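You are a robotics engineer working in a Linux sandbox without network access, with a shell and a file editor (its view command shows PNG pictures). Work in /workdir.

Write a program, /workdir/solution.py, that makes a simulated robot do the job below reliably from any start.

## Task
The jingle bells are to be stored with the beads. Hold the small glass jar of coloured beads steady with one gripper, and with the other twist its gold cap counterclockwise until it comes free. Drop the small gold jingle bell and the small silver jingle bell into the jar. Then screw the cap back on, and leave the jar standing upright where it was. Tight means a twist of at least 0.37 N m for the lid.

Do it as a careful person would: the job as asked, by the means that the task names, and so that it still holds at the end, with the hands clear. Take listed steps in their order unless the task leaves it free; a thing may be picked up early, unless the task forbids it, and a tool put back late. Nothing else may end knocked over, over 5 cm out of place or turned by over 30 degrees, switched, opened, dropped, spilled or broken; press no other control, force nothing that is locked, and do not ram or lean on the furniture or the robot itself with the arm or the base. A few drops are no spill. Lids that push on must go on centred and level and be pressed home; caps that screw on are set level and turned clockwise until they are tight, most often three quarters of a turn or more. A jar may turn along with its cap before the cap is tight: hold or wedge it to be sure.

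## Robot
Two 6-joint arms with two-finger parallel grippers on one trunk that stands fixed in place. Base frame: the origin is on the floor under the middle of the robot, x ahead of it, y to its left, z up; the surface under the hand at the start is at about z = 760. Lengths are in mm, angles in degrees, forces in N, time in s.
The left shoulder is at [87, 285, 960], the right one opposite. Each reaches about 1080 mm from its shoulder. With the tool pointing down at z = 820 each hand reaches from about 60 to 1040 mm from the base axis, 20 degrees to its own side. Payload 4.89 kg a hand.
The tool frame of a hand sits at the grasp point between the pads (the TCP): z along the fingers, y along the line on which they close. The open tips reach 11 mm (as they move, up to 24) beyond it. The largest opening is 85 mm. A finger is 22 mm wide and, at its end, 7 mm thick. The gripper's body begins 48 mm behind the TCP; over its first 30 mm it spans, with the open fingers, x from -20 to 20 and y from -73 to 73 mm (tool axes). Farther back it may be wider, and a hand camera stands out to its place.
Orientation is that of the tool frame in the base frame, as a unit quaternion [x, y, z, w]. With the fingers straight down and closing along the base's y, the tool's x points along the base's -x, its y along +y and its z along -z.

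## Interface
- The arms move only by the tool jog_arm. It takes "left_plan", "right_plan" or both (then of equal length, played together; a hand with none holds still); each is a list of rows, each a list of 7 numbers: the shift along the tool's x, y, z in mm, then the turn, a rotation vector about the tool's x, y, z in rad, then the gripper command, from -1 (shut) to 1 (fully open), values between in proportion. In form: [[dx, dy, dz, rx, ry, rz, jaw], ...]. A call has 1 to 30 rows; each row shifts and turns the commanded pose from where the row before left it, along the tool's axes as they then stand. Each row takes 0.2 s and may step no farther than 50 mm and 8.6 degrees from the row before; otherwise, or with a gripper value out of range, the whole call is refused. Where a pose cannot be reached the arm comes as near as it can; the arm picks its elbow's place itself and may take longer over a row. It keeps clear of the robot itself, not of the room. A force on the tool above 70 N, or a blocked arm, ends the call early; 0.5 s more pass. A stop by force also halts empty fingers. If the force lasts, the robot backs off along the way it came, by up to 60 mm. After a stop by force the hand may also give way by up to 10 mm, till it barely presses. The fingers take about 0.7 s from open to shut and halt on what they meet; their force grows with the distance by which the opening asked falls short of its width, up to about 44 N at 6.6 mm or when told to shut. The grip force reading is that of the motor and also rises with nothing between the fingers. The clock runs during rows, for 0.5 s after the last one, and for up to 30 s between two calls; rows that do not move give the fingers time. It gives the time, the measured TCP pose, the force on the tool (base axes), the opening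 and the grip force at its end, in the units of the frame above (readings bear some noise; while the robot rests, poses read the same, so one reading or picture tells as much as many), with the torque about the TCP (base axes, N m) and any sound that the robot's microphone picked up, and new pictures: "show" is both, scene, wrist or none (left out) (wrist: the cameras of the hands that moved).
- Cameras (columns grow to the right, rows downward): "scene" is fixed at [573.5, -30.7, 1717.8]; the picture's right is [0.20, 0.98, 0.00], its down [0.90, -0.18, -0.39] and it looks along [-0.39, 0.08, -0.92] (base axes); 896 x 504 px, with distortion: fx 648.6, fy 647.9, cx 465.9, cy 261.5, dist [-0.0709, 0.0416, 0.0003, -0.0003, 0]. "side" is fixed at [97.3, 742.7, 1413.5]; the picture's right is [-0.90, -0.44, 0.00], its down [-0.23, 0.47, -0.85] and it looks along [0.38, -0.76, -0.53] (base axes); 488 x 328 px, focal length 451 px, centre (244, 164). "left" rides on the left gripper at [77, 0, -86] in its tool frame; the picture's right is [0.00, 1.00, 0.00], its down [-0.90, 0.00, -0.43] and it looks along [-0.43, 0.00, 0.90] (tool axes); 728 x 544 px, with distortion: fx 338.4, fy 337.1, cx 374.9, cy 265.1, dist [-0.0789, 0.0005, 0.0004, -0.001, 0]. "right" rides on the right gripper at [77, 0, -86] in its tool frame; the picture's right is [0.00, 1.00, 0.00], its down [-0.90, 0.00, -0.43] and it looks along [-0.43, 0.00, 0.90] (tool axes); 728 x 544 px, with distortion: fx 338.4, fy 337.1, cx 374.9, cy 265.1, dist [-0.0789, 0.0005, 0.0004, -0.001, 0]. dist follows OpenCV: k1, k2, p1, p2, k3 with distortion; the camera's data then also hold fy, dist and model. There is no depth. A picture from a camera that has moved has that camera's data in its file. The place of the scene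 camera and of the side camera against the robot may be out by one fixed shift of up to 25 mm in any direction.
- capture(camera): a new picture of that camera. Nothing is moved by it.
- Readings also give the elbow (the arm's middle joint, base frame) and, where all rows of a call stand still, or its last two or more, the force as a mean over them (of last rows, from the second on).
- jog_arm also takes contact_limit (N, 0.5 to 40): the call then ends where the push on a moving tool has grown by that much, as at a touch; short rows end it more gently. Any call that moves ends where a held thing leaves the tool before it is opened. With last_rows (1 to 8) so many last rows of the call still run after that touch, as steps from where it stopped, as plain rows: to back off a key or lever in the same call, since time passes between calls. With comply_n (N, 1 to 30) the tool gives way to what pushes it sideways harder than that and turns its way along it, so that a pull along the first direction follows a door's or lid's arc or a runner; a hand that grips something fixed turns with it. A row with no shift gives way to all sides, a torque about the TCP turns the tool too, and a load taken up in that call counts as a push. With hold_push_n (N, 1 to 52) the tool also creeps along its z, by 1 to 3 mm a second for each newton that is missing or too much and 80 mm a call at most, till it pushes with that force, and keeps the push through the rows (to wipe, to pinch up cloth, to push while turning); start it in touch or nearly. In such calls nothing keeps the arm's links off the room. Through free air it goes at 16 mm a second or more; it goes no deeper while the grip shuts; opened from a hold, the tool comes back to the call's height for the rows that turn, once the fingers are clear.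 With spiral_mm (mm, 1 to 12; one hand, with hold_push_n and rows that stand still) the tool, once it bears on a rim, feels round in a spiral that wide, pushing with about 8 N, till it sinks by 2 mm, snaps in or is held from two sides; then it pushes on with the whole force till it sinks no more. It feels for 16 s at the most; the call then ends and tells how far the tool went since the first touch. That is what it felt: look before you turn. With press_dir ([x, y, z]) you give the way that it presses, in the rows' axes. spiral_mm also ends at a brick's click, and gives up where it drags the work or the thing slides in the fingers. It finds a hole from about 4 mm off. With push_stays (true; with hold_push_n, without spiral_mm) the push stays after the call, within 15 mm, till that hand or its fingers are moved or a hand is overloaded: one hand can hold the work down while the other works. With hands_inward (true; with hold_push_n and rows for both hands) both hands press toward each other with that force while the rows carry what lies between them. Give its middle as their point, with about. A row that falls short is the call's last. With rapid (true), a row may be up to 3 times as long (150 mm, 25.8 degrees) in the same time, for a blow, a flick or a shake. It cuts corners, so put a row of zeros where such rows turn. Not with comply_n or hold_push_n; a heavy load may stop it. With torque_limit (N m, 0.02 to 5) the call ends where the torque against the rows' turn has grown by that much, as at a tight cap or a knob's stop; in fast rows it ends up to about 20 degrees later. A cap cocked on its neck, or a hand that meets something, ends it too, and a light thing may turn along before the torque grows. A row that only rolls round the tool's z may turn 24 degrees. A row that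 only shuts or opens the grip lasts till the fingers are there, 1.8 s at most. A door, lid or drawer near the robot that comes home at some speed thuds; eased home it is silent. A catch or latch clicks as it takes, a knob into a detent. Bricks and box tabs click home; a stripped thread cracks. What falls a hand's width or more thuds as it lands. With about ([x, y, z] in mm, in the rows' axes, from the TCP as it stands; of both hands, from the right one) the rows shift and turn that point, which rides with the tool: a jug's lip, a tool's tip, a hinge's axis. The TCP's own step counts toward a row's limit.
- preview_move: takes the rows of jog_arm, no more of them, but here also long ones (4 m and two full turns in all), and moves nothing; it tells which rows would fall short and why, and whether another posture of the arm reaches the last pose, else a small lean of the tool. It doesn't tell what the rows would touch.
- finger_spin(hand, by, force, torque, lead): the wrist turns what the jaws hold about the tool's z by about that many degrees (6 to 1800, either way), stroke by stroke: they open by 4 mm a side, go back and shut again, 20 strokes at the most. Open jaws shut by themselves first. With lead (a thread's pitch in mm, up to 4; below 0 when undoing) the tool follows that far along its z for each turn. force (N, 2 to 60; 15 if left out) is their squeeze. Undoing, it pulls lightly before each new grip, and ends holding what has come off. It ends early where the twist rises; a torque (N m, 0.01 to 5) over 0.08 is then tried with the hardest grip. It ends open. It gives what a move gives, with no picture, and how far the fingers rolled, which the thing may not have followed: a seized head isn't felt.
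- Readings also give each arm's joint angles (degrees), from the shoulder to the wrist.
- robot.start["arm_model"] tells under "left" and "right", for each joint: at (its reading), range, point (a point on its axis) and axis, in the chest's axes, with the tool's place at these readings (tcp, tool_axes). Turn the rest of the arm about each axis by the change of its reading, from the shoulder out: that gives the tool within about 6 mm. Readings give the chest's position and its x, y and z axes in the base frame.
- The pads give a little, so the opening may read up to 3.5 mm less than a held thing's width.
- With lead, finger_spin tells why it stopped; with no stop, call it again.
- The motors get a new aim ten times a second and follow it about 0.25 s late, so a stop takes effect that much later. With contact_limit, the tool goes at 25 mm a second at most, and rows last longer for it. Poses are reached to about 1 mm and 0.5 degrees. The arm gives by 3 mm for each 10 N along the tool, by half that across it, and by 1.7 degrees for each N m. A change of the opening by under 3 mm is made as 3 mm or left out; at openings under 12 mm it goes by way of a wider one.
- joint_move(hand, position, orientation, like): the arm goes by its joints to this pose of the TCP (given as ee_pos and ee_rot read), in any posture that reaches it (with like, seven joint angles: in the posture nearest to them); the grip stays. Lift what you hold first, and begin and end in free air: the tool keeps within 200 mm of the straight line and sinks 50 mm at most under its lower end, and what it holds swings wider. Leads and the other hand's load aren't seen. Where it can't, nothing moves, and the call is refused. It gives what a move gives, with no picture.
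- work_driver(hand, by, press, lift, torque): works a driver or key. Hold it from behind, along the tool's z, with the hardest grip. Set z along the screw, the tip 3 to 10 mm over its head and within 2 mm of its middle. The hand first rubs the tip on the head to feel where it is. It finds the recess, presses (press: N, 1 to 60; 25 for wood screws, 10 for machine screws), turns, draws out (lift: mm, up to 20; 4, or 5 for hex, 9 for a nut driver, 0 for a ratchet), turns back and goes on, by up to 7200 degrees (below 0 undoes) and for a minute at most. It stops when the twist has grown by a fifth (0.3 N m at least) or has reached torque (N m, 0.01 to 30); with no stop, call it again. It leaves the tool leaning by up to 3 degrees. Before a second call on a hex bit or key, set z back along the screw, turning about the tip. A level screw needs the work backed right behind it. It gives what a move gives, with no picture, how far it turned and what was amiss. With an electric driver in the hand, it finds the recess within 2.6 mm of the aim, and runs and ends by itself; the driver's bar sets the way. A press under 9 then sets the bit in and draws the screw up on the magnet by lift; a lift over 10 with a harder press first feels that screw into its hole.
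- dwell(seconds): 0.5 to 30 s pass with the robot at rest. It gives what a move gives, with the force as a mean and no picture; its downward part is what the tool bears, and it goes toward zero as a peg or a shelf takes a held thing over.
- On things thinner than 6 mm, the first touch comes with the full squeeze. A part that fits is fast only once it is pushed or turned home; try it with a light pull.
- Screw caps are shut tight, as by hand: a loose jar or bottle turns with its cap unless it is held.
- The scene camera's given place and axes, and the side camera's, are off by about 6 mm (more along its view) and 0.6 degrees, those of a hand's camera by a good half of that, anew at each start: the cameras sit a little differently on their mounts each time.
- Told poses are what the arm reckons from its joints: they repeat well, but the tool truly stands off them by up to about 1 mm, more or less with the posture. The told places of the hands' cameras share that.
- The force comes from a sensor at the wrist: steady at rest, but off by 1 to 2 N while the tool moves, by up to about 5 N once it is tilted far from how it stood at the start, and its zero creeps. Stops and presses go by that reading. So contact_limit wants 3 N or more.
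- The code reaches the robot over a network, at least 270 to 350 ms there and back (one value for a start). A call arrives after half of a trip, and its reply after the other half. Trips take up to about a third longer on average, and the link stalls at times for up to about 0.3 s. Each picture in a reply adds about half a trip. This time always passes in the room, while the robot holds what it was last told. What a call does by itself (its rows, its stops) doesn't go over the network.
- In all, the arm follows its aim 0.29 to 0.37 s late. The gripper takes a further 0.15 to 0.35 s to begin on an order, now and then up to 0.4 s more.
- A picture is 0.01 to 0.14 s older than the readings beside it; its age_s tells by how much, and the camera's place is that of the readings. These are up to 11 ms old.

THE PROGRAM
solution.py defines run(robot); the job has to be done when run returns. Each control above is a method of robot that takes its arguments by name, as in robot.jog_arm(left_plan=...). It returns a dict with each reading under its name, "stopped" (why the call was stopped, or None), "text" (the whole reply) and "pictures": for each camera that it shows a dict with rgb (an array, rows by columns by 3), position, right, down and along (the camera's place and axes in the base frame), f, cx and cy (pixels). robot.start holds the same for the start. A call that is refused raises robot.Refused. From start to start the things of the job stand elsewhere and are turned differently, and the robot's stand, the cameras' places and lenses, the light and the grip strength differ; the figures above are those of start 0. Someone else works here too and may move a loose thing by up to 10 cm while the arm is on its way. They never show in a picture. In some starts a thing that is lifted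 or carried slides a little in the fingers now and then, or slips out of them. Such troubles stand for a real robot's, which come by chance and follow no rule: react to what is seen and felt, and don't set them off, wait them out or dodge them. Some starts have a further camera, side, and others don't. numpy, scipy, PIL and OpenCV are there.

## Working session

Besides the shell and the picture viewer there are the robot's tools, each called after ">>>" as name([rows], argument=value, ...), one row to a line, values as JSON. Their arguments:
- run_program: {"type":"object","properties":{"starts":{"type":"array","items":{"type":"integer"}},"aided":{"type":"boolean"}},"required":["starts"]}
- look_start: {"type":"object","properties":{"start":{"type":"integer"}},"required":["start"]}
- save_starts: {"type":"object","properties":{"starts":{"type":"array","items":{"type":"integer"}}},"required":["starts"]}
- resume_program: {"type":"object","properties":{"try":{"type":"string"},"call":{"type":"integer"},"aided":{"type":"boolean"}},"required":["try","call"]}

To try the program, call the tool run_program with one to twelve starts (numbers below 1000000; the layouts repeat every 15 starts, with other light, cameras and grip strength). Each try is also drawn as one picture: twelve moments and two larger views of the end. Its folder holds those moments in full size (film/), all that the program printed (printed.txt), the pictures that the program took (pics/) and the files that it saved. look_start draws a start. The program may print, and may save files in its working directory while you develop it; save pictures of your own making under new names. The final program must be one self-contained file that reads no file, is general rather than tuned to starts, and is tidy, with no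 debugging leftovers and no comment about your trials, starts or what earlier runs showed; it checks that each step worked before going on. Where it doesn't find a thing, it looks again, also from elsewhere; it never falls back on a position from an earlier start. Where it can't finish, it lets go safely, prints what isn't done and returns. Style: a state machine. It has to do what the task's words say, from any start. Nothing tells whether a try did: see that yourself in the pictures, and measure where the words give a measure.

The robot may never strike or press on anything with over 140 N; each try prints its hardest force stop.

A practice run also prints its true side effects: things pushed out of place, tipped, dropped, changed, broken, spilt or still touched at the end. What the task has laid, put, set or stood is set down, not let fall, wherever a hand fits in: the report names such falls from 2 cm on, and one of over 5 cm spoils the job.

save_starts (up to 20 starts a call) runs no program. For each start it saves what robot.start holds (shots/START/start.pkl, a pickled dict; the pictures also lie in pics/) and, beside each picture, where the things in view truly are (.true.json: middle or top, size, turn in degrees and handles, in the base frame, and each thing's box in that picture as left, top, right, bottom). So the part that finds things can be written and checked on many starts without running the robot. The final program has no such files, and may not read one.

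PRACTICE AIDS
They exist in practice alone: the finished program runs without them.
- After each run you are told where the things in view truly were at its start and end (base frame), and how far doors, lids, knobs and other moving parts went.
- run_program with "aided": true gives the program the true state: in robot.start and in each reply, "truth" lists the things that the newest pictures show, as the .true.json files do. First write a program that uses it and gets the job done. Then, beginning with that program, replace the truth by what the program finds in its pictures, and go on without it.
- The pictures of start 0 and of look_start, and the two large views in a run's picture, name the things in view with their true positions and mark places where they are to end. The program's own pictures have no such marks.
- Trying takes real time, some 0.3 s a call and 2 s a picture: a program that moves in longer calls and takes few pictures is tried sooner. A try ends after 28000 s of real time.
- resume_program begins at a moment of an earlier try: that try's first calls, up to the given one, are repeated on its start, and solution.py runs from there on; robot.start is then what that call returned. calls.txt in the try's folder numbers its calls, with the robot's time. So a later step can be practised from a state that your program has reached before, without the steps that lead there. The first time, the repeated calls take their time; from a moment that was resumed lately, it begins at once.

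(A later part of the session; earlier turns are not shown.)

View /workdir/runs/022_start116/film.png

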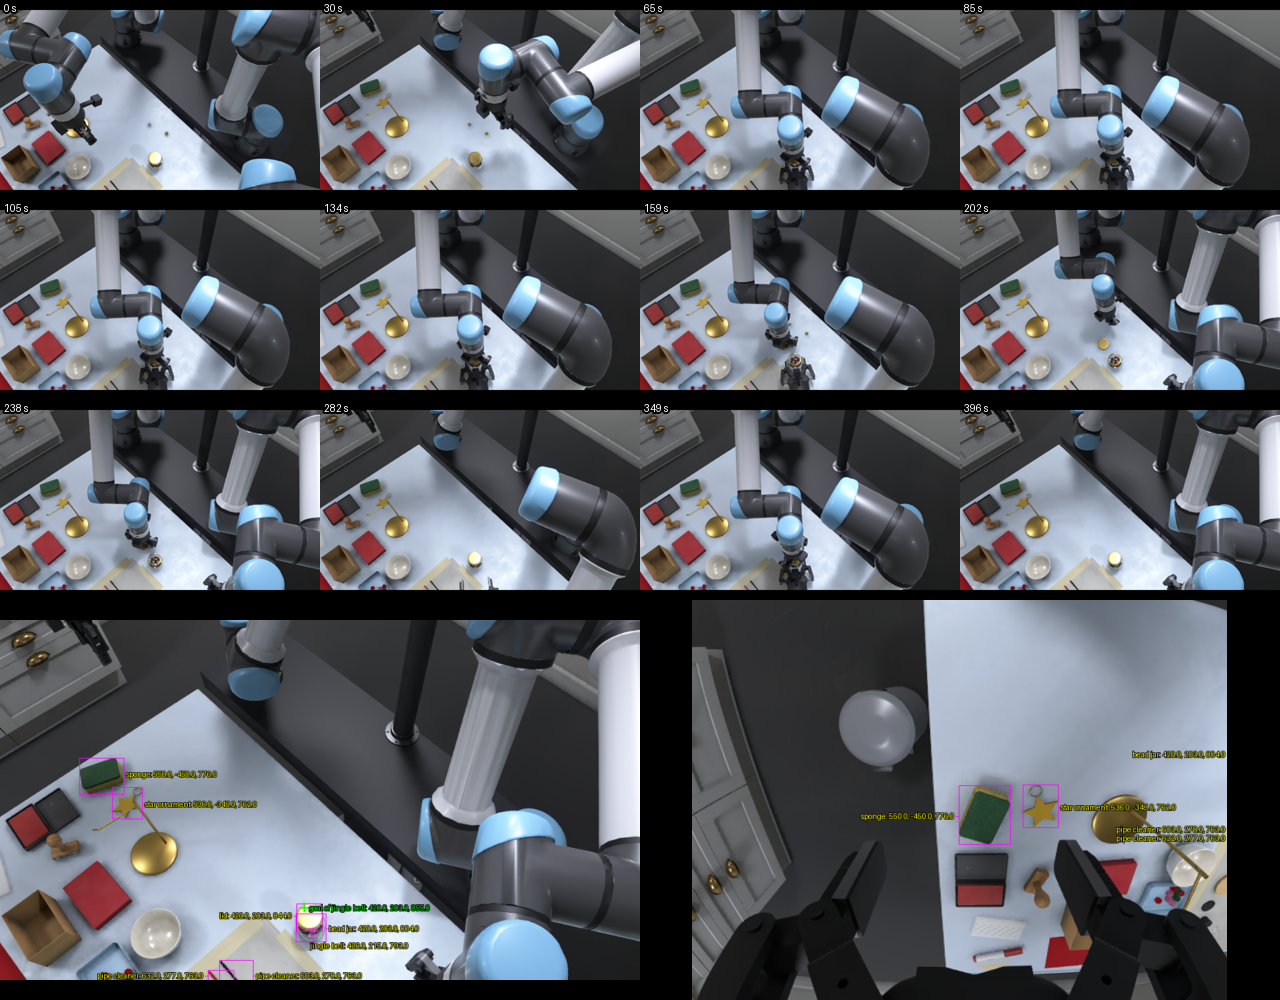

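```bash
cd /workdir; for s in 116 118; do echo == $s; ls runs/022_start$s/pics/*.png | xargs -n1 basename | sed 's/.png//' | tr '\n' ' '; echo; done
```

```text
== 116
000_left 000_right 000_scene 000_side 002_left 003_right 006_left 007_right 009_left 010_right 013_left 014_right 018_left 021_left 023_left 026_left 030_right 032_right 091_right 097_right 103_right 108_right 110_right 116_right 121_right 122_right 124_right 126_right 128_right 131_right 133_right 140_right 143_right 150_right 154_right 157_right 159_right 163_left 165_left 167_left 169_left 173_right 175_right 208_right 210_right 215_left 
== 118
000_left 000_right 000_scene 000_side 002_left 003_right 005_left 006_right 009_left 010_right 013_left 014_right 018_left 021_left 023_left 026_left 030_right 032_right 076_right 083_right 089_right 093_right 096_right 102_right 106_right 107_right 109_right 112_right 114_right 116_right 118_right 123_right 126_right 133_right 138_right 140_right 142_right 146_left 148_left 151_left 153_left 156_right 159_right 189_right 191_right 196_left 
```

```bash
cd /workdir; sed -n 1,330p src/50_job.py
```

```text
# ---------------------------------------------------------------- the job

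def toward(xy, bearing, distance):
    return xy[:2] + distance * np.array([np.cos(np.radians(bearing)), np.sin(np.radians(bearing))])


def rings(xy, *sizes):
    """Places on rings round a place; each size is a radius and a number of places."""
    return [toward(xy, bearing, radius) for radius, count in sizes for bearing in np.arange(count) * 360 / count]


def over(xy, z, yaw):
    """The pose from which a gold circle at the height z is looked at."""
    return make_pose(xy, max(z + LOOK, CARRY), yaw)


def at_middle(xy, height, beyond, yaw, tilt):
    """The pose that has the middle of a thing on the table so far beyond the TCP."""
    return backed(make_pose(xy, TABLE + height, yaw, tilt), beyond)


def apart(a, b):
    """Distance seen from above."""
    return float(np.linalg.norm(a[:2] - b[:2]))


class Job:
    """The state machine: each state is a method that returns the next one, or None at the end.

    survey > hold_jar > aim_at_cap > unscrew > park_cap > (pick_bell > drop_bell > check_bell, twice)
    > measure_neck > fetch_cap > set_cap > check_cap > hold_jar > aim_at_cap > tighten > check_tight > finish

    A step that fails leads back to an earlier one, and to the survey if a thing is out of sight.
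    A cap that the survey finds on the table goes through feel_cap, tip_cap and find_standing_cap
    until it lies right side up.
    """

    def __init__(self, robot):
        self.link = Link(robot)
        self.holder, self.turner = self.link.hands
        self.bearing = None                             # of the hold, while the jar is held
        self.jar = None                                 # x, y
        self.cap = None                                 # x, y while it lies on the table
        self.cap_posture = None                         # FLAT or ON_EDGE, unless it is known to be right side up
        self.cap_top = CAP_TOP                          # its height while it is on the jar, else None
        self.cap_marks = None                           # how it sat in the fingers when it was taken
        self.opened = False                             # whether the cap has been turned at all
        self.twist = 0.0                                # with which it was screwed back on
        self.bells = {"gold": None, "silver": None}     # x, y of those that are still to be stored
        self.lost_bells = []
        self.failed_grasps, self.failed_holds = [], []
        self.charts, self.clutter = [], NO_POSTS

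    def run(self):
        state, visits, setbacks = self.survey, Counter(), 0
        while state:
            visits[state] += 1
            try:
                if visits[state] > MOST_VISITS:
                    raise Stuck(f"{state.__name__} keeps failing")
                state = state()
            except (Stuck, self.link.robot.Refused) as trouble:
                print(f"Held up: {trouble}.")
                self.let_go()
                setbacks += 1
                state = self.survey if setbacks < MOST_SETBACKS else None
        self.report()

    def next_step(self):
        """The state that goes on from what has been done so far, with empty hands."""
        if self.cap_top is None and self.cap_posture:
            return self.feel_cap if self.cap_posture == FLAT else self.find_standing_cap
        if self.cap_top is None:
            return self.pick_bell if self.bells else self.measure_neck
        return self.check_cap if self.opened else self.hold_jar

    def let_go(self):
        """Put back what is carried and take both hands away, as far as that can be done."""
        for hand in self.link.hands:
            hand.take_measured_pose()
        for step in (self.put_back, partial(self.withdraw, self.turner),
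                     self.release_jar, partial(self.withdraw, self.holder)):
            try:
                step()
            except (Stuck, self.link.robot.Refused) as trouble:
                print(f"While letting go: {trouble}.")

    def report(self):
        undone = [f"the {kind} bell isn't in the jar" for kind in self.bells]
        undone += [f"the {kind} bell got out of sight and may not be in the jar" for kind in self.lost_bells]
        if self.opened and self.twist < TIGHT:
            undone.append("the cap isn't screwed on tight")
        if self.jar is None:
            undone.append("the jar isn't seen to stand upright")
        if undone:
            print("Not done: " + "; ".join(undone) + ".")
        else:
            print(f"Both bells are in the jar, and its cap is on with {self.twist:.2f} N m.")

    # ------------------------------------------------------------ finding things

    @property
    def bell(self):
        """The kind of bell whose turn it is."""
        return next(iter(self.bells))

    def posts(self, *skipped):
        """All that stands on the table, as posts."""
        things = {kind: (xy, TABLE + 20, BELL_RADIUS + 1) for kind, xy in self.bells.items()}
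        things["jar"] = self.jar, (self.cap_top or RIM) + 1, JAR_RADIUS
        things["cap"] = self.cap, TABLE + 2 * (self.cap_posture or FLAT)[0] + 1, CAP_RADIUS + 1
        return np.vstack([self.clutter] + [[*xy, top, radius] for name, (xy, top, radius) in things.items()
                                           if xy is not None and name not in skipped])

    def sweep(self, ahead, aside):
        """Take both hands round a rectangle above the table; the views of each."""
        shots = {hand: [] for hand in self.link.hands}
        for x, y in ((470, 30), (470, 120), (320, 120), (320, 30)):
            stations = {hand: make_pose((x + ahead, y + aside + 170 * hand.side), HIGH, 180) for hand in shots}
            self.link.jog({hand: hand.rows_through([at_height(hand.pose, max(hand.pose[2], HIGH)), station])
                           for hand, station in stations.items()})
            for hand in shots:
                shots[hand].append(hand.picture())
        for hand in shots:
            if hand.camera_offset is None:
                views = [View(*shot) for shot in shots[hand]]
                hand.camera_offset = camera_offset(views, hand.position, hand.axes, hand.gap)
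        return [[View(*shot, hand.axes @ hand.camera_offset) for shot in shots[hand]] for hand in shots]

    def cap_tops(self):
        """The heights at which the cap may sit on the jar by now; None for off it."""
        return (None, CAP_TOP + CAP_LIFT, ON_RIM) if self.opened else (CAP_TOP,)

    def look_over(self):
        """Chart the table, from more places as long as something is missing; returns the names of what is."""
        finders = {("jar", top): partial(find_jars, top=top) for top in self.cap_tops()}
        finders.update({kind: partial(find_bells, kind=kind) for kind in self.bells})
        finders.update({FLAT: find_laid_caps, ON_EDGE: find_caps_on_edge})
        self.charts.append(Chart(finders))
        for ahead, aside in ((0, 0), (0, -170), (0, 170), (190, 0)):
            self.charts[-1].add(self.sweep(ahead, aside))
            missing = self.take_stock(enough=0.7 if ahead else 1.8)
            if not missing:
                break
        self.clutter = NO_POSTS
        things, posts = self.posts(), self.charts[-1].posts
        self.clutter = posts[(cdist(posts[:, :2], things[:, :2]) > things[:, 3] + 20).all(axis=1)]
        self.clutter[self.clutter[:, 2] > TABLE + 85, 2:] = TABLE + 230, 35    # a thin, tall thing's top hardly shows
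        return missing

    def take_stock(self, enough):
        """Take the things' places from the chart; returns the names of those that it doesn't show well enough."""
        chart = self.charts[-1]

        def trusted(place, support):
            return place[:2] if support > enough else None

        self.cap_top = max(self.cap_tops(), key=lambda top: chart.agreed(("jar", top))[1])
        self.jar = trusted(*chart.agreed(("jar", self.cap_top)))
        self.bells = {kind: trusted(*chart.agreed(kind)) for kind in self.bells}
        self.cap, self.cap_posture = None, None
        if self.cap_top is None and self.jar is not None:
            flat, on_edge = (chart.agreed(posture, partial(self.may_be_cap, posture)) for posture in (FLAT, ON_EDGE))
            self.cap_posture = ON_EDGE if on_edge[1] > max(1.5 * flat[1], 1.8) else FLAT
            self.cap = trusted(*(flat if self.cap_posture == FLAT else on_edge))
        wanted = {"jar": self.jar, "cap": self.cap_top or self.cap, **self.bells}
        return [name for name, place in wanted.items() if place is None]

    def may_be_cap(self, posture, place):
        """Other gold things look like the cap. It lies where the first chart shows bare table, or no such thing."""
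        first, last = self.charts[0], self.charts[-1]
        was_bare = np.mean([first.bare_round(xy) > 0 for xy in rings(place, (CAP_RADIUS, 16))]) > 0.9
        same_views = len(last.sightings[posture]) <= len(first.sightings[posture])
        was_absent = same_views and first.weigh(posture, place)[1] < 0.5
        return (was_bare or was_absent) and apart(place, self.jar) > JAR_RADIUS + 10

    def sight(self, hand, find, xy):
        """The thing's place in a new picture: where it was, or else where it surely is now; or None."""
        view = hand.look()
        for reach, least in ((12, 0.3), (STRAY, 0.6)):
            found = [(sure, place) for place, sure in find(view, xy - reach, xy + reach)
                     if sure > least and apart(place, xy) < reach]
            if found:
                return max(found, key=lambda item: item[0])[1][:2]
        return None

    def hover(self, find, xy, pose_over):
        """Bring the turning hand over a thing, following it if it has been moved; its place, or None."""
        hand = self.turner
        for _ in range(4):
            pose = pose_over(xy)
            others = [make_pose(toward(xy, pose[3] + turn, -40), RIM + 110, pose[3] + turn) for turn in (0, -70, 70)]
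            free = [other for other in others if hand.room([other], self.posts(), self.holder.shape()) > 0]
            for viewpoint in [pose] + free:
                hand.travel(viewpoint, self.posts())
                if hand.lost_load():
                    return None
                seen = self.sight(hand, find, xy)
                if seen is not None:
                    break
            else:
                return None
            if apart(seen, xy) < 4:
                hand.travel(pose, self.posts())
                return seen
            xy = seen
        return None

    def measure(self, fit, xy, z, yaws, height_known):
        """(x, y, z) of a gold circle, or None. With the hand turned two ways, the camera's error drops out."""
        hand, views, terms = self.turner, [], []
        for yaw in yaws:
            hand.travel(over(xy, z, yaw), self.posts())
            views.append(hand.look())
            terms.append(np.hstack([np.eye(2), hand.axes[:2, :2]]))
        place = np.r_[xy, z]
        for reach in (9.0, 6.0, 5.0):
            seen, shares = zip(*(fit(view, place, reach) for view in views))
            x, y, along, across = np.linalg.solve(np.vstack(terms), np.array(seen)[:, :2].ravel())
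            depth = views[0].position[2] - place[2]
            error = along if height_known else hand.sight_error * depth
            place = np.array([x, y, place[2] - (along - error) * depth / SIGHT_BASE])
        note("   shares", np.array(shares), along, across)
        if min(shares) < 0.4 or abs(across) > 4 or abs(error) > 6:
            return None
        hand.sight_error = error / depth
        return place

    def free_yaws(self, xy, z, name):
        """Two yaws, a quarter turn apart, from which a circle is looked at; the last has room to grip it."""
        hand, posts, other = self.turner, self.posts(name), self.holder.shape()
        looking, gripping = {}, {}
        for yaw in range(45, 316, 15):
            hidden = name == "cap" and apart(toward(xy, yaw, 40), self.jar) < JAR_RADIUS + 15
            looking[yaw] = min(hand.room([over(xy, z, yaw)], posts, other, CAP_GAP), 20) - 15 * hidden
            gripping[yaw] = min(hand.room([make_pose(xy, z + CAP_GRIP, yaw)], posts, other, CAP_GAP), 20)

        def merit(pair):
            rooms = np.array([looking[pair[0]], looking[pair[1]], gripping[pair[1]]])
            turns = abs(pair[0] - hand.pose[3]) + abs(pair[1] - 180) + abs(pair[0] - 180) / 2
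            return rooms.sum() + 3 * np.minimum(rooms, 0).sum() - 0.03 * turns

        first, last = max(((a, b) for a in looking for b in looking if abs(a - b) == 90), key=merit)
        if min(looking[first], looking[last], gripping[last]) < -OVERLAP:
            raise Stuck(f"there is no room to get at the {name}")
        return first, last

    def pinpoint(self, name, find, fit, xy, z, height_known):
        """Follow a gold circle with the open turning hand and measure it; (x, y, z), or None."""
        self.turner.asked_gap = CAP_GAP
        seen = self.hover(find, xy, lambda place: over(place, z, self.free_yaws(place, z, name)[0]))
        return None if seen is None else self.measure(fit, seen, z, self.free_yaws(seen, z, name), height_known)

    def cap_in_fingers(self, view):
        """Where the middle of the cap's top seems to be, along the tool's x and y."""
        hand = self.turner
        centre = hand.position + CAP_GRIP * hand.axes[:, 2]
        arc = view.bearing(centre) + np.radians(np.linspace(-60, 60, 30))
        place, _ = fit_circle(view, centre, CAP_RADIUS, arc, gold_edge, 7.0)
        return (place - centre) @ hand.axes[:, :2]

    def cap_slide(self, view):
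        """How far the cap seems to have slid in the fingers since it was taken."""
        return np.abs(self.cap_in_fingers(view) - self.cap_marks).max()

    # ------------------------------------------------------------ choosing poses

    def hold_pose(self, bearing):
        return backed(make_pose(self.jar, HOLD_HEIGHT, bearing, HOLD_TILT), HOLD_SETBACK)

    def plan_hold(self):
        """The hand and the bearing that leave most room, for its way in and for the other hand's strokes."""
        posts, options = self.posts("jar"), []
        for holder in self.link.hands:
            turner = holder.other
            away = turner.shape_at_rest()
            for angle in np.arange(15, 100, 7.5):
                bearing = 180 + holder.side * angle
                hold = self.hold_pose(bearing)
                way = [backed(hold, share * STAND_OFF) for share in (1.0, 0.5, 0.0)]
                way_in = holder.room([at_height(way[0], RIM + 80), *way], posts, away, OPEN)
                if way_in > -OVERLAP:
                    _, links = holder.shape(hold, holder.seed(hold))
                    strokes = [make_pose(self.jar, CAP_TOP + above, bearing + share * STROKE) for above, share in
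                               ((LOOK, 1), (LOOK, -1), (CAP_GRIP, -1), (CAP_GRIP, 0), (CAP_GRIP, 1))]
                    working = turner.room(strokes, posts, (links, links), CAP_GAP)
                    score = min(way_in, 25) + 8 * min(way_in, 0) + min(working, 15) + 2 * min(working, 0)
                    score -= 20 * sum(abs(bearing - failed) < 12 for failed in self.failed_holds)
                    options.append((score + 5 * (holder is self.holder) - 0.05 * abs(angle - 55), bearing, holder))
        score, bearing, holder = max(options, key=lambda option: option[0], default=(-np.inf, None, None))
        if not np.isfinite(score):
            raise Stuck("there is no room to hold the jar")
        return holder, bearing

    def choose_turner(self, xy, leaning=False):
        """Change hands if the other one gets at a place better, and take the idle one out of the way.

        A hand that is to lean far does so best on its own side.
        """
        def merit(hand):
            poses = [make_pose(xy, z, 180) for z in (CARRY, TABLE + 20)]
            room = min(hand.room(poses, NO_POSTS, hand.other.shape_at_rest()), 10)
            return room + leaning * (0.03 * hand.side * xy[1] + (hand is self.turner))

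        if merit(self.holder) > merit(self.turner):
            self.holder, self.turner = self.turner, self.holder
        self.withdraw(self.holder)

    def free_places(self, near):
        """(merit, place) for the cap on bare table, clear of everything."""
        posts = self.posts("cap")
        for xy in rings(near, (0, 1), (55, 9), (105, 18), (135, 18), (170, 18), (210, 18), (280, 18)):
            spare = (cdist([xy], posts[:, :2])[0] - posts[:, 3]).min() - CAP_RADIUS
            bare = max(chart.bare_round(xy) for chart in self.charts) - CAP_RADIUS
            if spare > 15 and bare > 25:
                yield min(spare, 45) / 2 + min(bare, 55) / 4 - 0.08 * apart(xy, near), xy

    def parking_pose(self):
        """Where the cap is best laid down, or None."""
        hand, posts, other = self.turner, self.posts(), self.holder.shape()
        options = []
        for merit, xy in self.free_places(self.jar):
            for turn in (0, np.copysign(45, 180 - hand.pose[3])):
                pose = make_pose(xy, TABLE + CAP_HEIGHT + CAP_GRIP, hand.pose[3] + turn)
                room = hand.room([backed(pose, 80), pose], posts, other, CAP_GAP)
                if room > 3:
                    options.append((merit + min(room, 25) - 0.04 * abs(turn), pose))
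        return max(options, key=lambda option: option[0], default=(0, None))[1]
```

```bash
cd /workdir; sed -n 330,560p src/50_job.py
```

```text
        return max(options, key=lambda option: option[0], default=(0, None))[1]

    def cap_grasps(self, xy):
        """Leaning poses that take a fallen cap by its wall, the roomiest first.

        Where the first closes on a standing cap's faces, it squares the cap for the second, at right angles.
        """
        hand, posts, other = self.turner, self.posts("cap"), self.holder.shape()
        grasps = {yaw: at_middle(xy, *self.cap_posture, yaw, TIP_TILTS[0]) for yaw in range(30, 331, 15)}
        merits = {yaw: min(hand.room([backed(grasp, 70), grasp], posts, other), 10) - 0.03 * abs(yaw - hand.pose[3])
                  for yaw, grasp in grasps.items()}
        first = max(merits, key=merits.get)
        second = max((yaw for yaw in merits if abs(yaw - first) == 90), key=merits.get)
        if merits[first] < -OVERLAP:
            raise Stuck("there is no room to get at the cap")
        return [grasps[yaw] for yaw in (first, second) if merits[yaw] >= -OVERLAP]

    def tipping_place(self):
        """A place and a yaw at which the hand has room to lean both ways with the cap."""
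        hand, posts, other = self.turner, self.posts("cap"), self.holder.shape()
        options = []
        for merit, xy in self.free_places(self.cap):
            for yaw in 180 + hand.side * np.array([0, 30, 60, 90, 120]):
                ends = [at_middle(xy, *FLAT, yaw, tilt) for tilt in TIP_TILTS]
                room = min(hand.room([backed(end, 70), end], posts, other, OPEN) for end in ends)
                options.append((merit + min(room, 15) - 0.05 * abs(yaw - hand.pose[3]), room, xy, yaw))
        free = [option for option in options if option[1] > 0]
        if not free:
            raise Stuck("there is no room to turn the cap over")
        return max(free, key=lambda option: option[0])[2:]

    def bell_grasp(self, xy):
        """The pose that takes the bell with most room for the hand; it leans only where it has to."""
        hand, posts, other = self.turner, self.posts(self.bell), self.holder.shape()
        options = []
        for tilt in (90, 75, 105, 60):
            for yaw in range(75, 286, 15):
                pose = at_middle(xy, BELL_RADIUS + 0.14 * abs(tilt - 90), BELL_GRIP, yaw, tilt)
                room = hand.room([backed(pose, LOOK - BELL_GRIP), pose], posts, other, BELL_GAP)
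                score = min(room, 25) + 2 * min(room, 0) - 0.03 * abs(yaw - 180) - 0.4 * abs(tilt - 90)
                failures = sum(np.abs(pose - failed).max() < 20 for failed in self.failed_grasps)
                options.append((score - 10 * failures, room, pose))
            score, room, pose = max(options, key=lambda option: option[0])
            if score > 12:
                break
        if room < -OVERLAP:
            raise Stuck(f"there is no room to get at the {self.bell} bell")
        return pose

    # ------------------------------------------------------------ small actions

    def withdraw(self, hand):
        if hand.load is None:
            hand.asked_gap = OPEN
        if apart(hand.pose, hand.rest) > 10:
            hand.travel(hand.rest, self.posts())

    def release_jar(self):
        if self.bearing is not None:
            self.holder.grip(OPEN)
            self.bearing = None
            self.holder.move(backed(self.holder.pose, STAND_OFF), step=15)

    def take_cap(self, xy, top, yaw):
        """Grip the cap by its wall; whether it is between the fingers."""
        hand, pose = self.turner, make_pose(xy, top + CAP_GRIP, yaw)
        if hand.pose[2] > pose[2] + 8:
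            if hand.move(at_height(pose, hand.pose[2]), pose, step=5, contact_limit=8):
                return False
        else:
            hand.move(pose)
        hand.settle(pose, 0.5)
        return hand.close_on("cap")

    def leave(self, gap):
        """Open the turning hand and draw it back."""
        hand = self.turner
        hand.load = None
        hand.grip(gap)
        hand.move(backed(hand.pose, LOOK - CAP_GRIP), step=15)

    def set_down(self, pose):
        """Carry the load to a pose, lower it until it is borne and let go; whether that was done."""
        hand = self.turner
        hand.travel(at_height(pose, max(pose[2] + 25, hand.pose[2])), self.posts())
        if not hand.lost_load() and not hand.move(at_height(pose, pose[2] + 12), step=5, contact_limit=6):
            hand.move(at_height(pose, pose[2] - 12), step=1.5, contact_limit=4)
        if hand.lost_load() or hand.position[2] > pose[2] + 11:
            return False
        self.leave(CAP_GAP if hand.load == "cap" else BELL_GAP)
        return True

    def put_back(self):
        """Set the turning hand's load, if any, down where it was taken."""
        hand = self.turner
        if hand.load and (hand.lost_load() or not self.set_down(hand.load_source)):
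            self.leave(CAP_GAP)

    # ------------------------------------------------------------ states

    def survey(self):
        """Look the table over with both hands."""
        if self.charts:
            self.withdraw(self.turner)
            self.release_jar()
            self.withdraw(self.holder)
        for name in self.look_over():
            if name not in self.bells or not self.opened:
                raise Stuck(f"can't find the {name}" + " bell" * (name in self.bells))
            del self.bells[name]
            self.lost_bells.append(name)
        return self.next_step()

    def recover_load(self):
        """Back away from where the load was lost."""
        hand = self.turner
        print(f"The {hand.load} slipped out of the fingers; looking for it.")
        hand.load = None
        hand.move(backed(hand.pose, 25), step=10)
        return self.survey

    def hold_jar(self):
        """Come in from the side, looking at each stage whether the jar is still there, and grip it."""
        hand, bearing = self.plan_hold()
        self.holder, self.turner = hand, hand.other
        self.withdraw(self.turner)
        hand.asked_gap = OPEN
        start = backed(self.hold_pose(bearing), STAND_OFF)
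        try:
            hand.travel(at_height(start, RIM + 80), self.posts())
        except Stuck:
            self.failed_holds.append(bearing)
            self.withdraw(hand)
            return self.hold_jar
        for distance in (STAND_OFF, STAND_OFF / 2, 0.0, None):
            seen = self.sight(hand, partial(find_jars, top=self.cap_top), self.jar)
            if seen is None or apart(seen, self.jar) > (10 if distance == STAND_OFF else 6):
                break
            self.jar = seen
            if distance is None:
                if hand.close_on("jar"):
                    self.bearing = bearing
                    return self.aim_at_cap
            elif hand.move(backed(self.hold_pose(bearing), distance), step=15, contact_limit=8):
                self.failed_holds.append(bearing)
                break
        hand.grip(OPEN)
        hand.move(start if hand.pose[2] < start[2] else hand.pose, at_height(start, RIM + 80), step=20)
        if seen is None:
            return self.survey
        self.jar = seen
        return self.hold_jar

    def aim_at_cap(self):
        """Measure the cap of the held jar, so that the strokes turn it about its own axis."""
        self.turner.asked_gap = CAP_GAP
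        swing = STROKE if self.bells else -STROKE
        yaws = self.bearing + swing, self.bearing - swing
        top = self.measure(fit_cap, self.jar, self.cap_top, yaws, height_known=True)
        if top is None:
            return self.survey
        self.jar = top[:2]
        return self.unscrew if self.bells else self.tighten

    def unscrew(self):
        """Turn the cap counterclockwise stroke by stroke, until it follows a light pull."""
        hand, start = self.turner, self.bearing - STROKE
        first = [0.0] if self.opened else []        # a cap that was turned before may already be free
        self.opened, self.twist = True, 0.0
        for turn in first + [2 * STROKE] * 12:
            if not self.take_cap(self.jar, self.cap_top, start):
                break
            self.cap_top += np.clip(CAP_TOP + CAP_LIFT + 1 - self.cap_top, 0, THREAD_PITCH * turn / 360)
            hand.move(make_pose(self.jar, self.cap_top + CAP_GRIP, start + turn), rest=2, torque_limit=MOST_TWIST)
            end = hand.pose
            hand.carry("cap")
            before = hand.position[2]
            hand.move(backed(end, PULL), step=2, rest=2)
            note("pull", hand.position[2] - before, hand.read("wrist_force")[2])
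            if hand.position[2] - before > 0.55 * PULL and not hand.lost_load():
                self.cap_top = None
                hand.move(at_height(end, CARRY), step=4)
                return self.park_cap
            hand.load = None
            if hand.lost_grip():
                hand.grip(CAP_GAP)
            hand.move(end)
            hand.grip(CAP_GAP)
        self.leave(CAP_GAP)
        return self.survey

    def park_cap(self):
        """Lay the cap on the table and let go of the jar."""
        hand = self.turner
        if hand.lost_load():
            return self.recover_load
        pose = self.parking_pose()
        if pose is None:
            if self.bearing is None:
                raise Stuck("there is no room for the cap")
            self.release_jar()
            self.withdraw(self.holder)
            return self.park_cap
        if not self.set_down(pose):
            if not hand.lost_load():
                self.clutter = np.vstack([self.clutter, [*pose[:2], hand.position[2] - CAP_GRIP, CAP_RADIUS]])
                hand.move(at_height(pose, CARRY))
            return self.park_cap
        self.cap = self.sight(hand, find_laid_caps, pose[:2])
        self.release_jar()
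        self.withdraw(self.holder)
        return self.survey if self.cap is None else self.next_step()

    def feel_cap(self):
        """Feel with shut fingers whether a cap that was out of sight lies right side up."""
        self.choose_turner(self.cap, leaning=True)
        hand = self.turner
        top = self.pinpoint("cap", find_laid_caps, fit_cap, self.cap, TABLE + CAP_HEIGHT, height_known=True)
        if top is None:
            return self.survey
        self.cap, touch = top[:2], make_pose(top, top[2] + FINGERTIP, hand.pose[3])
        hand.grip(SHUT)
        hand.move(backed(touch, 10), step=10)
        upright = hand.move(backed(touch, -8), step=1.5, contact_limit=4)
        hand.move(backed(touch, 20), step=10)
        if not upright:
            return self.tip_cap
        self.cap_posture = None
        return self.next_step()

    def find_standing_cap(self):
```

```bash
cd /workdir; paste <(sed -n 24,80p runs/022_start116/calls.txt | awk '{printf "%s %s %.1f\n",$1,$4,$2-p; p=$2}') <(sed -n 24,80p runs/022_start118/calls.txt| awk '{printf "%s %s %.1f\n",$1,$4,$2-p; p=$2}'); for d in runs/02[12]_start1*; do echo -n "$d: "; ls $d/pics/*.png | xargs -n1 basename | sed 's/_.*//' | awk '{n=$1+0; if (n-p>28) printf "%d-%d(%d) ", p, n, n-p; p=n}'; echo; done
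```

```text
24 capture 57.1	24 capture 54.7
25 jog_arm 3.7	25 jog_arm 3.7
26 capture 0.3	26 capture 0.3
27 jog_arm 3.5	27 jog_arm 3.5
28 jog_arm 1.6	28 jog_arm 1.6
29 jog_arm 1.6	29 jog_arm 2.5
30 jog_arm 1.6	30 jog_arm 4.2
31 jog_arm 2.3	31 jog_arm 2.1
32 jog_arm 4.3	32 jog_arm 1.2
33 jog_arm 2.0	33 jog_arm 1.8
34 jog_arm 1.2	34 jog_arm 3.4
35 jog_arm 2.6	35 jog_arm 1.7
36 jog_arm 3.4	36 jog_arm 1.6
37 jog_arm 1.7	37 jog_arm 2.9
38 jog_arm 1.6	38 jog_arm 3.8
39 jog_arm 1.6	39 jog_arm 2.0
40 jog_arm 2.6	40 jog_arm 1.2
41 jog_arm 3.8	41 jog_arm 1.6
42 jog_arm 2.0	42 jog_arm 3.5
43 jog_arm 1.2	43 jog_arm 1.6
44 jog_arm 1.7	44 jog_arm 2.5
45 jog_arm 3.4	45 jog_arm 3.8
46 jog_arm 1.6	46 jog_arm 2.0
47 jog_arm 1.6	47 jog_arm 1.2
48 jog_arm 1.8	48 jog_arm 1.7
49 jog_arm 2.2	49 jog_arm 3.4
50 jog_arm 3.9	50 jog_arm 2.5
51 jog_arm 2.0	51 jog_arm 3.8
52 jog_arm 1.2	52 jog_arm 2.1
53 jog_arm 1.8	53 jog_arm 1.8
54 jog_arm 3.4	54 jog_arm 2.9
55 jog_arm 2.5	55 jog_arm 4.6
56 jog_arm 1.4	56 jog_arm 3.0
57 jog_arm 2.0	57 jog_arm 1.6
58 jog_arm 1.2	58 jog_arm 1.9
59 jog_arm 2.7	59 capture 0.3
60 jog_arm 1.4	60 jog_arm 1.9
61 jog_arm 1.6	61 jog_arm 2.6
62 jog_arm 2.6	62 jog_arm 4.8
63 jog_arm 1.9	63 jog_arm 4.8
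64 jog_arm 2.2	64 capture 0.3
65 jog_arm 1.9	65 jog_arm 3.1
66 jog_arm 3.7	66 jog_arm 2.0
67 jog_arm 4.6	67 jog_arm 1.6
68 jog_arm 3.1	68 jog_arm 5.9
69 jog_arm 1.6	69 capture 0.3
70 jog_arm 1.9	70 jog_arm 2.5
71 capture 0.4	71 jog_arm 1.6
72 jog_arm 2.1	72 jog_arm 1.3
73 jog_arm 2.6	73 capture 0.3
74 jog_arm 5.2	74 jog_arm 4.4
75 jog_arm 3.1	75 capture 0.3
76 capture 0.4	76 jog_arm 3.3
77 jog_arm 3.0	77 jog_arm 1.8
78 jog_arm 1.9	78 jog_arm 1.6
79 jog_arm 1.6	79 jog_arm 6.3
80 jog_arm 4.6	80 capture 0.3
runs/021_start100: 32-78(46) 160-189(29) 
runs/021_start101: 32-73(41) 182-211(29) 
runs/021_start102: 46-92(46) 177-207(30) 
runs/021_start103: 32-76(44) 157-188(31) 
runs/021_start104: 32-70(38) 153-185(32) 
runs/021_start105: 33-73(40) 
runs/021_start106: 32-66(34) 149-185(36) 
runs/021_start107: 32-72(40) 155-184(29) 
runs/021_start108: 32-72(40) 154-184(30) 
runs/021_start109: 32-75(43) 162-192(30) 
runs/022_start110: 32-80(48) 164-193(29) 
runs/022_start111: 32-71(39) 
runs/022_start112: 31-73(42) 
runs/022_start113: 32-67(35) 149-182(33) 
runs/022_start114: 33-67(34) 160-189(29) 
runs/022_start115: 32-75(43) 158-187(29) 
runs/022_start116: 32-91(59) 175-208(33) 
runs/022_start117: 46-79(33) 162-193(31) 
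runs/022_start118: 32-76(44) 159-189(30) 
runs/022_start119: 32-76(44) 159-188(29) 
```

```bash
cd /workdir
cat > solution.py <<'EOF'
def run(robot):
    print(robot.start.get("stopped"))
    print(robot.start["text"][:1500])
EOF
sed -n 1,200p src/20_robot.py | grep -n "def lost_grip" -A14; grep -n "def lost_load" -B2 -A14 src/20_robot.py;  grep -n "def carry" -A10 src/20_robot.py
```

```text
255-        return self.gap < self.closed_gap - 3.5
256-
257:    def lost_load(self):
258-        return self.load is not None and self.lost_grip()
259-
260-    def picture(self):
261-        """What View takes: a new picture of this hand's camera and the robot's shape."""
262-        picture = self.link.robot.capture(camera=self.name)["pictures"][self.name]
263-        return picture, np.vstack([self.shape(with_load=False)[0], *self.other.shape()])
264-
265-    def look(self):
266-        return View(*self.picture(), self.axes @ self.camera_offset)
267-
268-    def shape(self, pose=None, joints=None, gap=None, with_load=True):
269-        """(balls of the gripper, balls of the arm), as they are now or as they would be."""
270-        pose = self.pose if pose is None else pose
271-        gripper = hand_balls(max(self.gap, self.asked_gap) if gap is None else gap, self.load if with_load else None)
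251:    def carry(self, thing):
252-        self.load, self.load_source = thing, self.pose
253-
254-    def lost_grip(self):
255-        return self.gap < self.closed_gap - 3.5
256-
257-    def lost_load(self):
258-        return self.load is not None and self.lost_grip()
259-
260-    def picture(self):
261-        """What View takes: a new picture of this hand's camera and the robot's shape."""
```

>>> resume_program(try="022_start116", call=56)

```text
start 116: the program ran to its end; ended at 128 s after 0 calls; force stops 0; side effects: bead jar is still touched; bead jar/cap is still touched; picture: runs/023_start116/film.png
truly, at the start (base frame, mm): bead jar middle [418.0, 203.0, 804.0], turned 165.0 degrees; jingle bell middle [291.0, 136.0, 770.0], turned -6.0 degrees; jingle bell middle [318.0, 49.0, 770.0], turned -73.0 degrees; lid middle [418.0, 203.0, 844.0], turned 165.0 degrees; bead bowl middle [667.0, 0.0, 783.0], turned 90.0 degrees; mini pom-pom middle [758.0, 15.0, 771.0], turned 105.0 degrees; mini pom-pom middle [766.0, 30.0, 771.0], turned 126.0 degrees; ornament stand middle [572.0, -180.0, 864.0], turned 90.0 degrees; mini pom-pom middle [776.0, 11.0, 771.0], turned 110.0 degrees; mini pom-pom middle [777.0, 44.0, 771.0], turned 152.0 degrees; mini pom-pom middle [783.0, 28.0, 771.0], turned 94.0 degrees; mini pom-pom middle [795.0, 41.0, 771.0], turned 148.0 degrees; coiling dowel middle [685.0, 230.0, 765.0], turned 94.0 degrees; mini pom-pom middle [796.0, 16.0, 771.0], turned 133.0 degrees; pom-pom tray middle [790.0, 5.0, 771.0], turned 90.0 degrees; mini pom-pom middle [797.0, -12.0, 771.0], turned 127.0 degrees
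truly, at the end (base frame, mm): bead jar middle [421.0, 203.0, 804.0], turned 167.0 degrees; jingle bell middle [291.0, 136.0, 770.0], turned -6.0 degrees; jingle bell middle [318.0, 49.0, 770.0], turned -73.0 degrees; lid middle [421.0, 203.0, 847.0], turned 71.0 degrees; pipe cleaner middle [603.0, 278.0, 763.0]; pipe cleaner middle [632.0, 277.0, 763.0]; coiling dowel middle [685.0, 230.0, 765.0], turned 94.0 degrees; bead bowl middle [667.0, 0.0, 783.0], turned 90.0 degrees; wooden base middle [770.0, 190.0, 765.0], turned 90.0 degrees; mini pom-pom middle [766.0, 30.0, 771.0], turned 126.0 degrees; mini pom-pom middle [758.0, 15.0, 771.0], turned 105.0 degrees; mini pom-pom middle [777.0, 44.0, 771.0], turned 152.0 degrees; mini pom-pom middle [783.0, 28.0, 771.0], turned 94.0 degrees; mini pom-pom middle [776.0, 11.0, 771.0], turned 110.0 degrees; mini pom-pom middle [795.0, 41.0, 771.0], turned 148.0 degrees; ornament stand middle [572.0, -180.0, 864.0], turned 90.0 degrees
stopped in row 4 (right hand): the torque grew by the amount asked; the commanded pose is now the measured one
time: 128.2
left_ee_pos: [424.7, 208.6, 799.5]
left_ee_rot: [-0.374, 0.726, -0.263, -0.513]
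left_wrist_force: [10.5, 1.3, -2.4]
left_torque: [-0.33, 0.68, -0.85]
left_finger_gap: 58.8
left_finger_force: 46.7
left_joint angles: [-12.6, 34.5, 0.0, 115.5, 85.5, 51.1, 16.8]
left_elbow: [297.0, 466.1, 1310.0]
right_ee_pos: [416.4, 202.2, 863.3]
right_ee_rot: [-0.136, 0.991, -0.002, -0.002]
right_wrist_force: [-5.3, -1.9, 1.9]
right_torque: [0.01, 0.04, 0.03]
right_finger_gap: 50.4
right_finger_force: 46.5
right_joint angles: [49.4, 38.1, 0.0, 80.6, 118.3, 90.0, 33.8]
right_elbow: [224.8, -216.0, 1293.8]
right joints allow a turn about the tool's z of: [140.0, -210.0]
chest position: [0.1, -0.2, 959.9]
chest axes: [[1.0, -0.0001, 0.0], [0.0001, 1.0, 0.0], [0.0, 0.0, 1.0]]
stopped in row 4 (right hand): the torque grew by the amount asked; the commanded pose is now the measured one
```

```bash
cd /workdir; grep -n "MOST_TWIST\|^STROKE\|^TIGHT\|THREAD_PITCH\|^PULL\|CAP_LIFT" src/10_head.py; sed -n 130,250p src/20_robot.py
```

```text
29:CAP_LIFT = 3.5                                      # how much higher it sits before the thread takes
31:THREAD_PITCH = 4.0
40:STROKE = 45.0               # either side of the hold's bearing, clear of the holding hand's camera
50:TIGHT, FIRM = 0.37, 0.60    # the twist asked for, and the one aimed at
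51:MOST_TWIST = 1.3            # beyond which the jar would turn in the holding hand
52:PULL = 6.0                  # by which the hand draws on the cap to feel whether it is free
    found = []
    for z in {high, *np.arange(low, HIGH + 30, 30)}:
        for bow in (0, -80, 80, -160, 160) if far else (0,):
            middle = at_height((start + goal) / 2, z) + np.r_[bow * aside, 0, 0, 0]
            length = 2 * max(z - high, 0) + 1.5 * abs(bow) - 0.2 * min(z, high)
            found.append((length, [at_height(start, z), middle, at_height(goal, z), goal]))
    return [route for _, route in sorted(found, key=lambda item: item[0])]


class Link:
    """The robot together with its latest readings."""

    def __init__(self, robot):
        self.robot, self.reading = robot, robot.start
        self.hands = Hand(self, "left"), Hand(self, "right")

    def jog(self, plans, **options):
        """Play rows for one hand or both; returns why they ended early, or None."""
        length = max(len(rows) for rows in plans.values())
        plans = {hand: rows + [hand.still_row()] * (length - len(rows)) for hand, rows in plans.items()}
        stop = None
        for first in range(0, length, 30):
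            chunk = {hand.name + "_plan": rows[first:first + 30] for hand, rows in plans.items()}
            self.reading = self.robot.jog_arm(**chunk, **options)
            stop = self.reading["stopped"] or ("fell short" if "out of reach" in self.reading["text"] else None)
            if stop:
                break
        for hand in plans:
            if stop or "hold_push_n" in options or hand.lag() > 5:
                hand.take_measured_pose()
        return stop


class Hand:
    """One arm and its gripper; keeps track of the pose and the opening last commanded."""

    def __init__(self, link, name):
        self.link, self.name = link, name
        self.side = 1 if name == "left" else -1
        self.arm = Arm(link.reading, name)
        self.rest = make_pose((400, 480 * self.side), HIGH, 180)
        self.asked_gap = self.gap
        self.load = None                # "cap" or "bell" while it is carried
        self.load_source = None         # the pose at which it was taken
        self.closed_gap = 0.0           # where the fingers last halted
        self.camera_offset = None       # correction of the camera's place, in the tool frame
        self.sight_error = 0.0          # how far to the camera's side things still seem to lie, per mm below it
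        self.pose = make_pose((0, 0), 0, 180)
        self.take_measured_pose()

    def read(self, what):
        return np.array(self.link.reading[f"{self.name}_{what}"], float)

    @property
    def other(self):
        return self.link.hands[self.side > 0]

    @property
    def position(self):
        return self.read("ee_pos")

    @property
    def axes(self):
        return Rotation.from_quat(self.read("ee_rot")).as_matrix()

    @property
    def gap(self):
        return float(self.read("finger_gap"))

    @property
    def joints(self):
        return self.read("joint angles")[Arm.JOINTS]

    def lag(self):
        return np.linalg.norm(self.position - self.pose[:3])

    def take_measured_pose(self):
        axes = self.aim = self.axes
        yaw = np.degrees(np.arctan2(axes[0, 1], -axes[1, 1]))
        yaw += 360 * np.round((self.pose[3] - yaw) / 360)
        self.pose = np.r_[self.position, yaw, np.degrees(np.arctan2(-axes[2, 2], axes[2, 0]))]

    def still_row(self):
        return [0.0] * 6 + [float(np.clip(2 * self.asked_gap / OPEN - 1, -1, 1))]

    def rows_through(self, waypoints, step=35.0, turn=7.5):
        """Rows along straight lines through the waypoints, which become the commanded pose."""
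        rows = []
        for waypoint in waypoints:
            for pose in steps_between(self.pose, waypoint, step, turn):
                axes = tool_axes(pose)
                shift = self.aim.T @ (pose - self.pose)[:3]
                twist = Rotation.from_matrix(self.aim.T @ axes).as_rotvec()
                rows.append([*map(float, shift), *map(float, twist), self.still_row()[6]])
                self.pose, self.aim = pose, axes
        return rows

    def move(self, *waypoints, step=35.0, turn=7.5, rest=0, **options):
        rows = self.rows_through(waypoints, step, turn) + [self.still_row()] * rest
        return self.link.jog({self: rows}, **options)

    def settle(self, pose, within=0.3):
        """Creep until the measured place is the one asked."""
        for _ in range(3):
            miss = pose[:3] - self.position
            if np.linalg.norm(miss[:2]) < within and abs(miss[2]) < 2 * within:
                break
            self.take_measured_pose()
            self.move(pose, step=5.0, rest=2)

    def grip(self, gap):
        """Drive the fingers to an opening; returns the one that they reach."""
        self.asked_gap = gap
        self.link.jog({self: [self.still_row()]})
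        return self.gap

    def close_on(self, thing):
        """Shut the fingers; whether they halt at that thing's width."""
        self.closed_gap = self.grip(SHUT)
        return WIDTHS[thing][0] < self.closed_gap < WIDTHS[thing][1]
```

>>> resume_program(try="022_start116", call=65)

```text
start 116: the program ran to its end; ended at 146 s after 0 calls; force stops 0; side effects: bead jar is still touched; bead jar/cap is still touched; picture: runs/024_start116/film.png
truly, at the start (base frame, mm): bead jar middle [418.0, 203.0, 804.0], turned 165.0 degrees; jingle bell middle [291.0, 136.0, 770.0], turned -6.0 degrees; jingle bell middle [318.0, 49.0, 770.0], turned -73.0 degrees; lid middle [418.0, 203.0, 844.0], turned 165.0 degrees; bead bowl middle [667.0, 0.0, 783.0], turned 90.0 degrees; mini pom-pom middle [758.0, 15.0, 771.0], turned 105.0 degrees; mini pom-pom middle [766.0, 30.0, 771.0], turned 126.0 degrees; ornament stand middle [572.0, -180.0, 864.0], turned 90.0 degrees; mini pom-pom middle [776.0, 11.0, 771.0], turned 110.0 degrees; mini pom-pom middle [777.0, 44.0, 771.0], turned 152.0 degrees; mini pom-pom middle [783.0, 28.0, 771.0], turned 94.0 degrees; mini pom-pom middle [795.0, 41.0, 771.0], turned 148.0 degrees; coiling dowel middle [685.0, 230.0, 765.0], turned 94.0 degrees; mini pom-pom middle [796.0, 16.0, 771.0], turned 133.0 degrees; pom-pom tray middle [790.0, 5.0, 771.0], turned 90.0 degrees; mini pom-pom middle [797.0, -12.0, 771.0], turned 127.0 degrees
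truly, at the end (base frame, mm): bead jar middle [421.0, 203.0, 804.0], turned 169.0 degrees; jingle bell middle [291.0, 136.0, 770.0], turned -6.0 degrees; jingle bell middle [318.0, 49.0, 770.0], turned -73.0 degrees; lid middle [420.0, 203.0, 867.0], turned 79.0 degrees; pipe cleaner middle [603.0, 278.0, 763.0]; pipe cleaner middle [632.0, 277.0, 763.0]; coiling dowel middle [685.0, 230.0, 765.0], turned 94.0 degrees; bead bowl middle [667.0, 0.0, 783.0], turned 90.0 degrees; wooden base middle [770.0, 190.0, 765.0], turned 90.0 degrees; mini pom-pom middle [766.0, 30.0, 771.0], turned 126.0 degrees; mini pom-pom middle [758.0, 15.0, 771.0], turned 105.0 degrees; mini pom-pom middle [777.0, 44.0, 771.0], turned 152.0 degrees; mini pom-pom middle [783.0, 28.0, 771.0], turned 94.0 degrees; mini pom-pom middle [776.0, 11.0, 771.0], turned 110.0 degrees; mini pom-pom middle [795.0, 41.0, 771.0], turned 148.0 degrees; ornament stand middle [572.0, -180.0, 864.0], turned 90.0 degrees
None
time: 145.7
left_ee_pos: [424.4, 208.1, 799.6]
left_ee_rot: [-0.388, 0.719, -0.277, -0.506]
left_wrist_force: [6.6, -0.8, -2.3]
left_torque: [-0.19, 0.44, -0.87]
left_finger_gap: 58.8
left_finger_force: 46.7
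left_joint angles: [-13.5, 33.7, 0.0, 117.3, 87.2, 49.5, 17.4]
left_elbow: [291.0, 468.1, 1313.0]
right_ee_pos: [418.2, 201.6, 883.7]
right_ee_rot: [-0.274, 0.962, 0.0, -0.002]
right_wrist_force: [-0.6, -0.4, -0.2]
right_torque: [0.06, -0.08, 0.0]
right_finger_gap: 49.9
right_finger_force: 45.5
right_joint angles: [49.2, 36.8, 0.0, 79.7, 116.2, 89.9, 17.5]
right_elbow: [220.8, -223.0, 1300.8]
right joints allow a turn about the tool's z of: [150.0, -190.0]
chest position: [0.1, -0.2, 959.9]
chest axes: [[1.0, 0.0, 0.0], [0.0, 1.0, 0.0], [0.0, 0.0, 1.0]]
```

```bash
cd /workdir; cp tmp/final_v1.py solution.py; md5sum solution.py; grep -n "^CARRY\|^LOOK\|^CAP_GRIP" src/10_head.py; ls runs/019_start11 runs/015_start60 2>/dev/null; grep -l "torque_limit.: 1.3\|torque_limit=1.3" runs/*/log.txt | wc -l; grep -h "1\.3" runs/015_start60/log.txt | grep -i torque | head -8 | cut -c1-330
```

```text
feb1d1c97a7f4a77650d21e768c4212b  solution.py
42:CAP_GRIP = 10.0             # TCP above the cap's top
45:LOOK = 60.0                 # TCP above a thing while it is measured
48:CARRY = RIM + 36.0          # TCP height at which the fingers and their load clear the jar
runs/015_start60:
calls.txt
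film
film.png
log.txt
piclog.jsonl
pics
printed.txt
solution.py

runs/019_start11:
calls.txt
film
film.png
log.txt
piclog.jsonl
pics
printed.txt
solution.py
0
```

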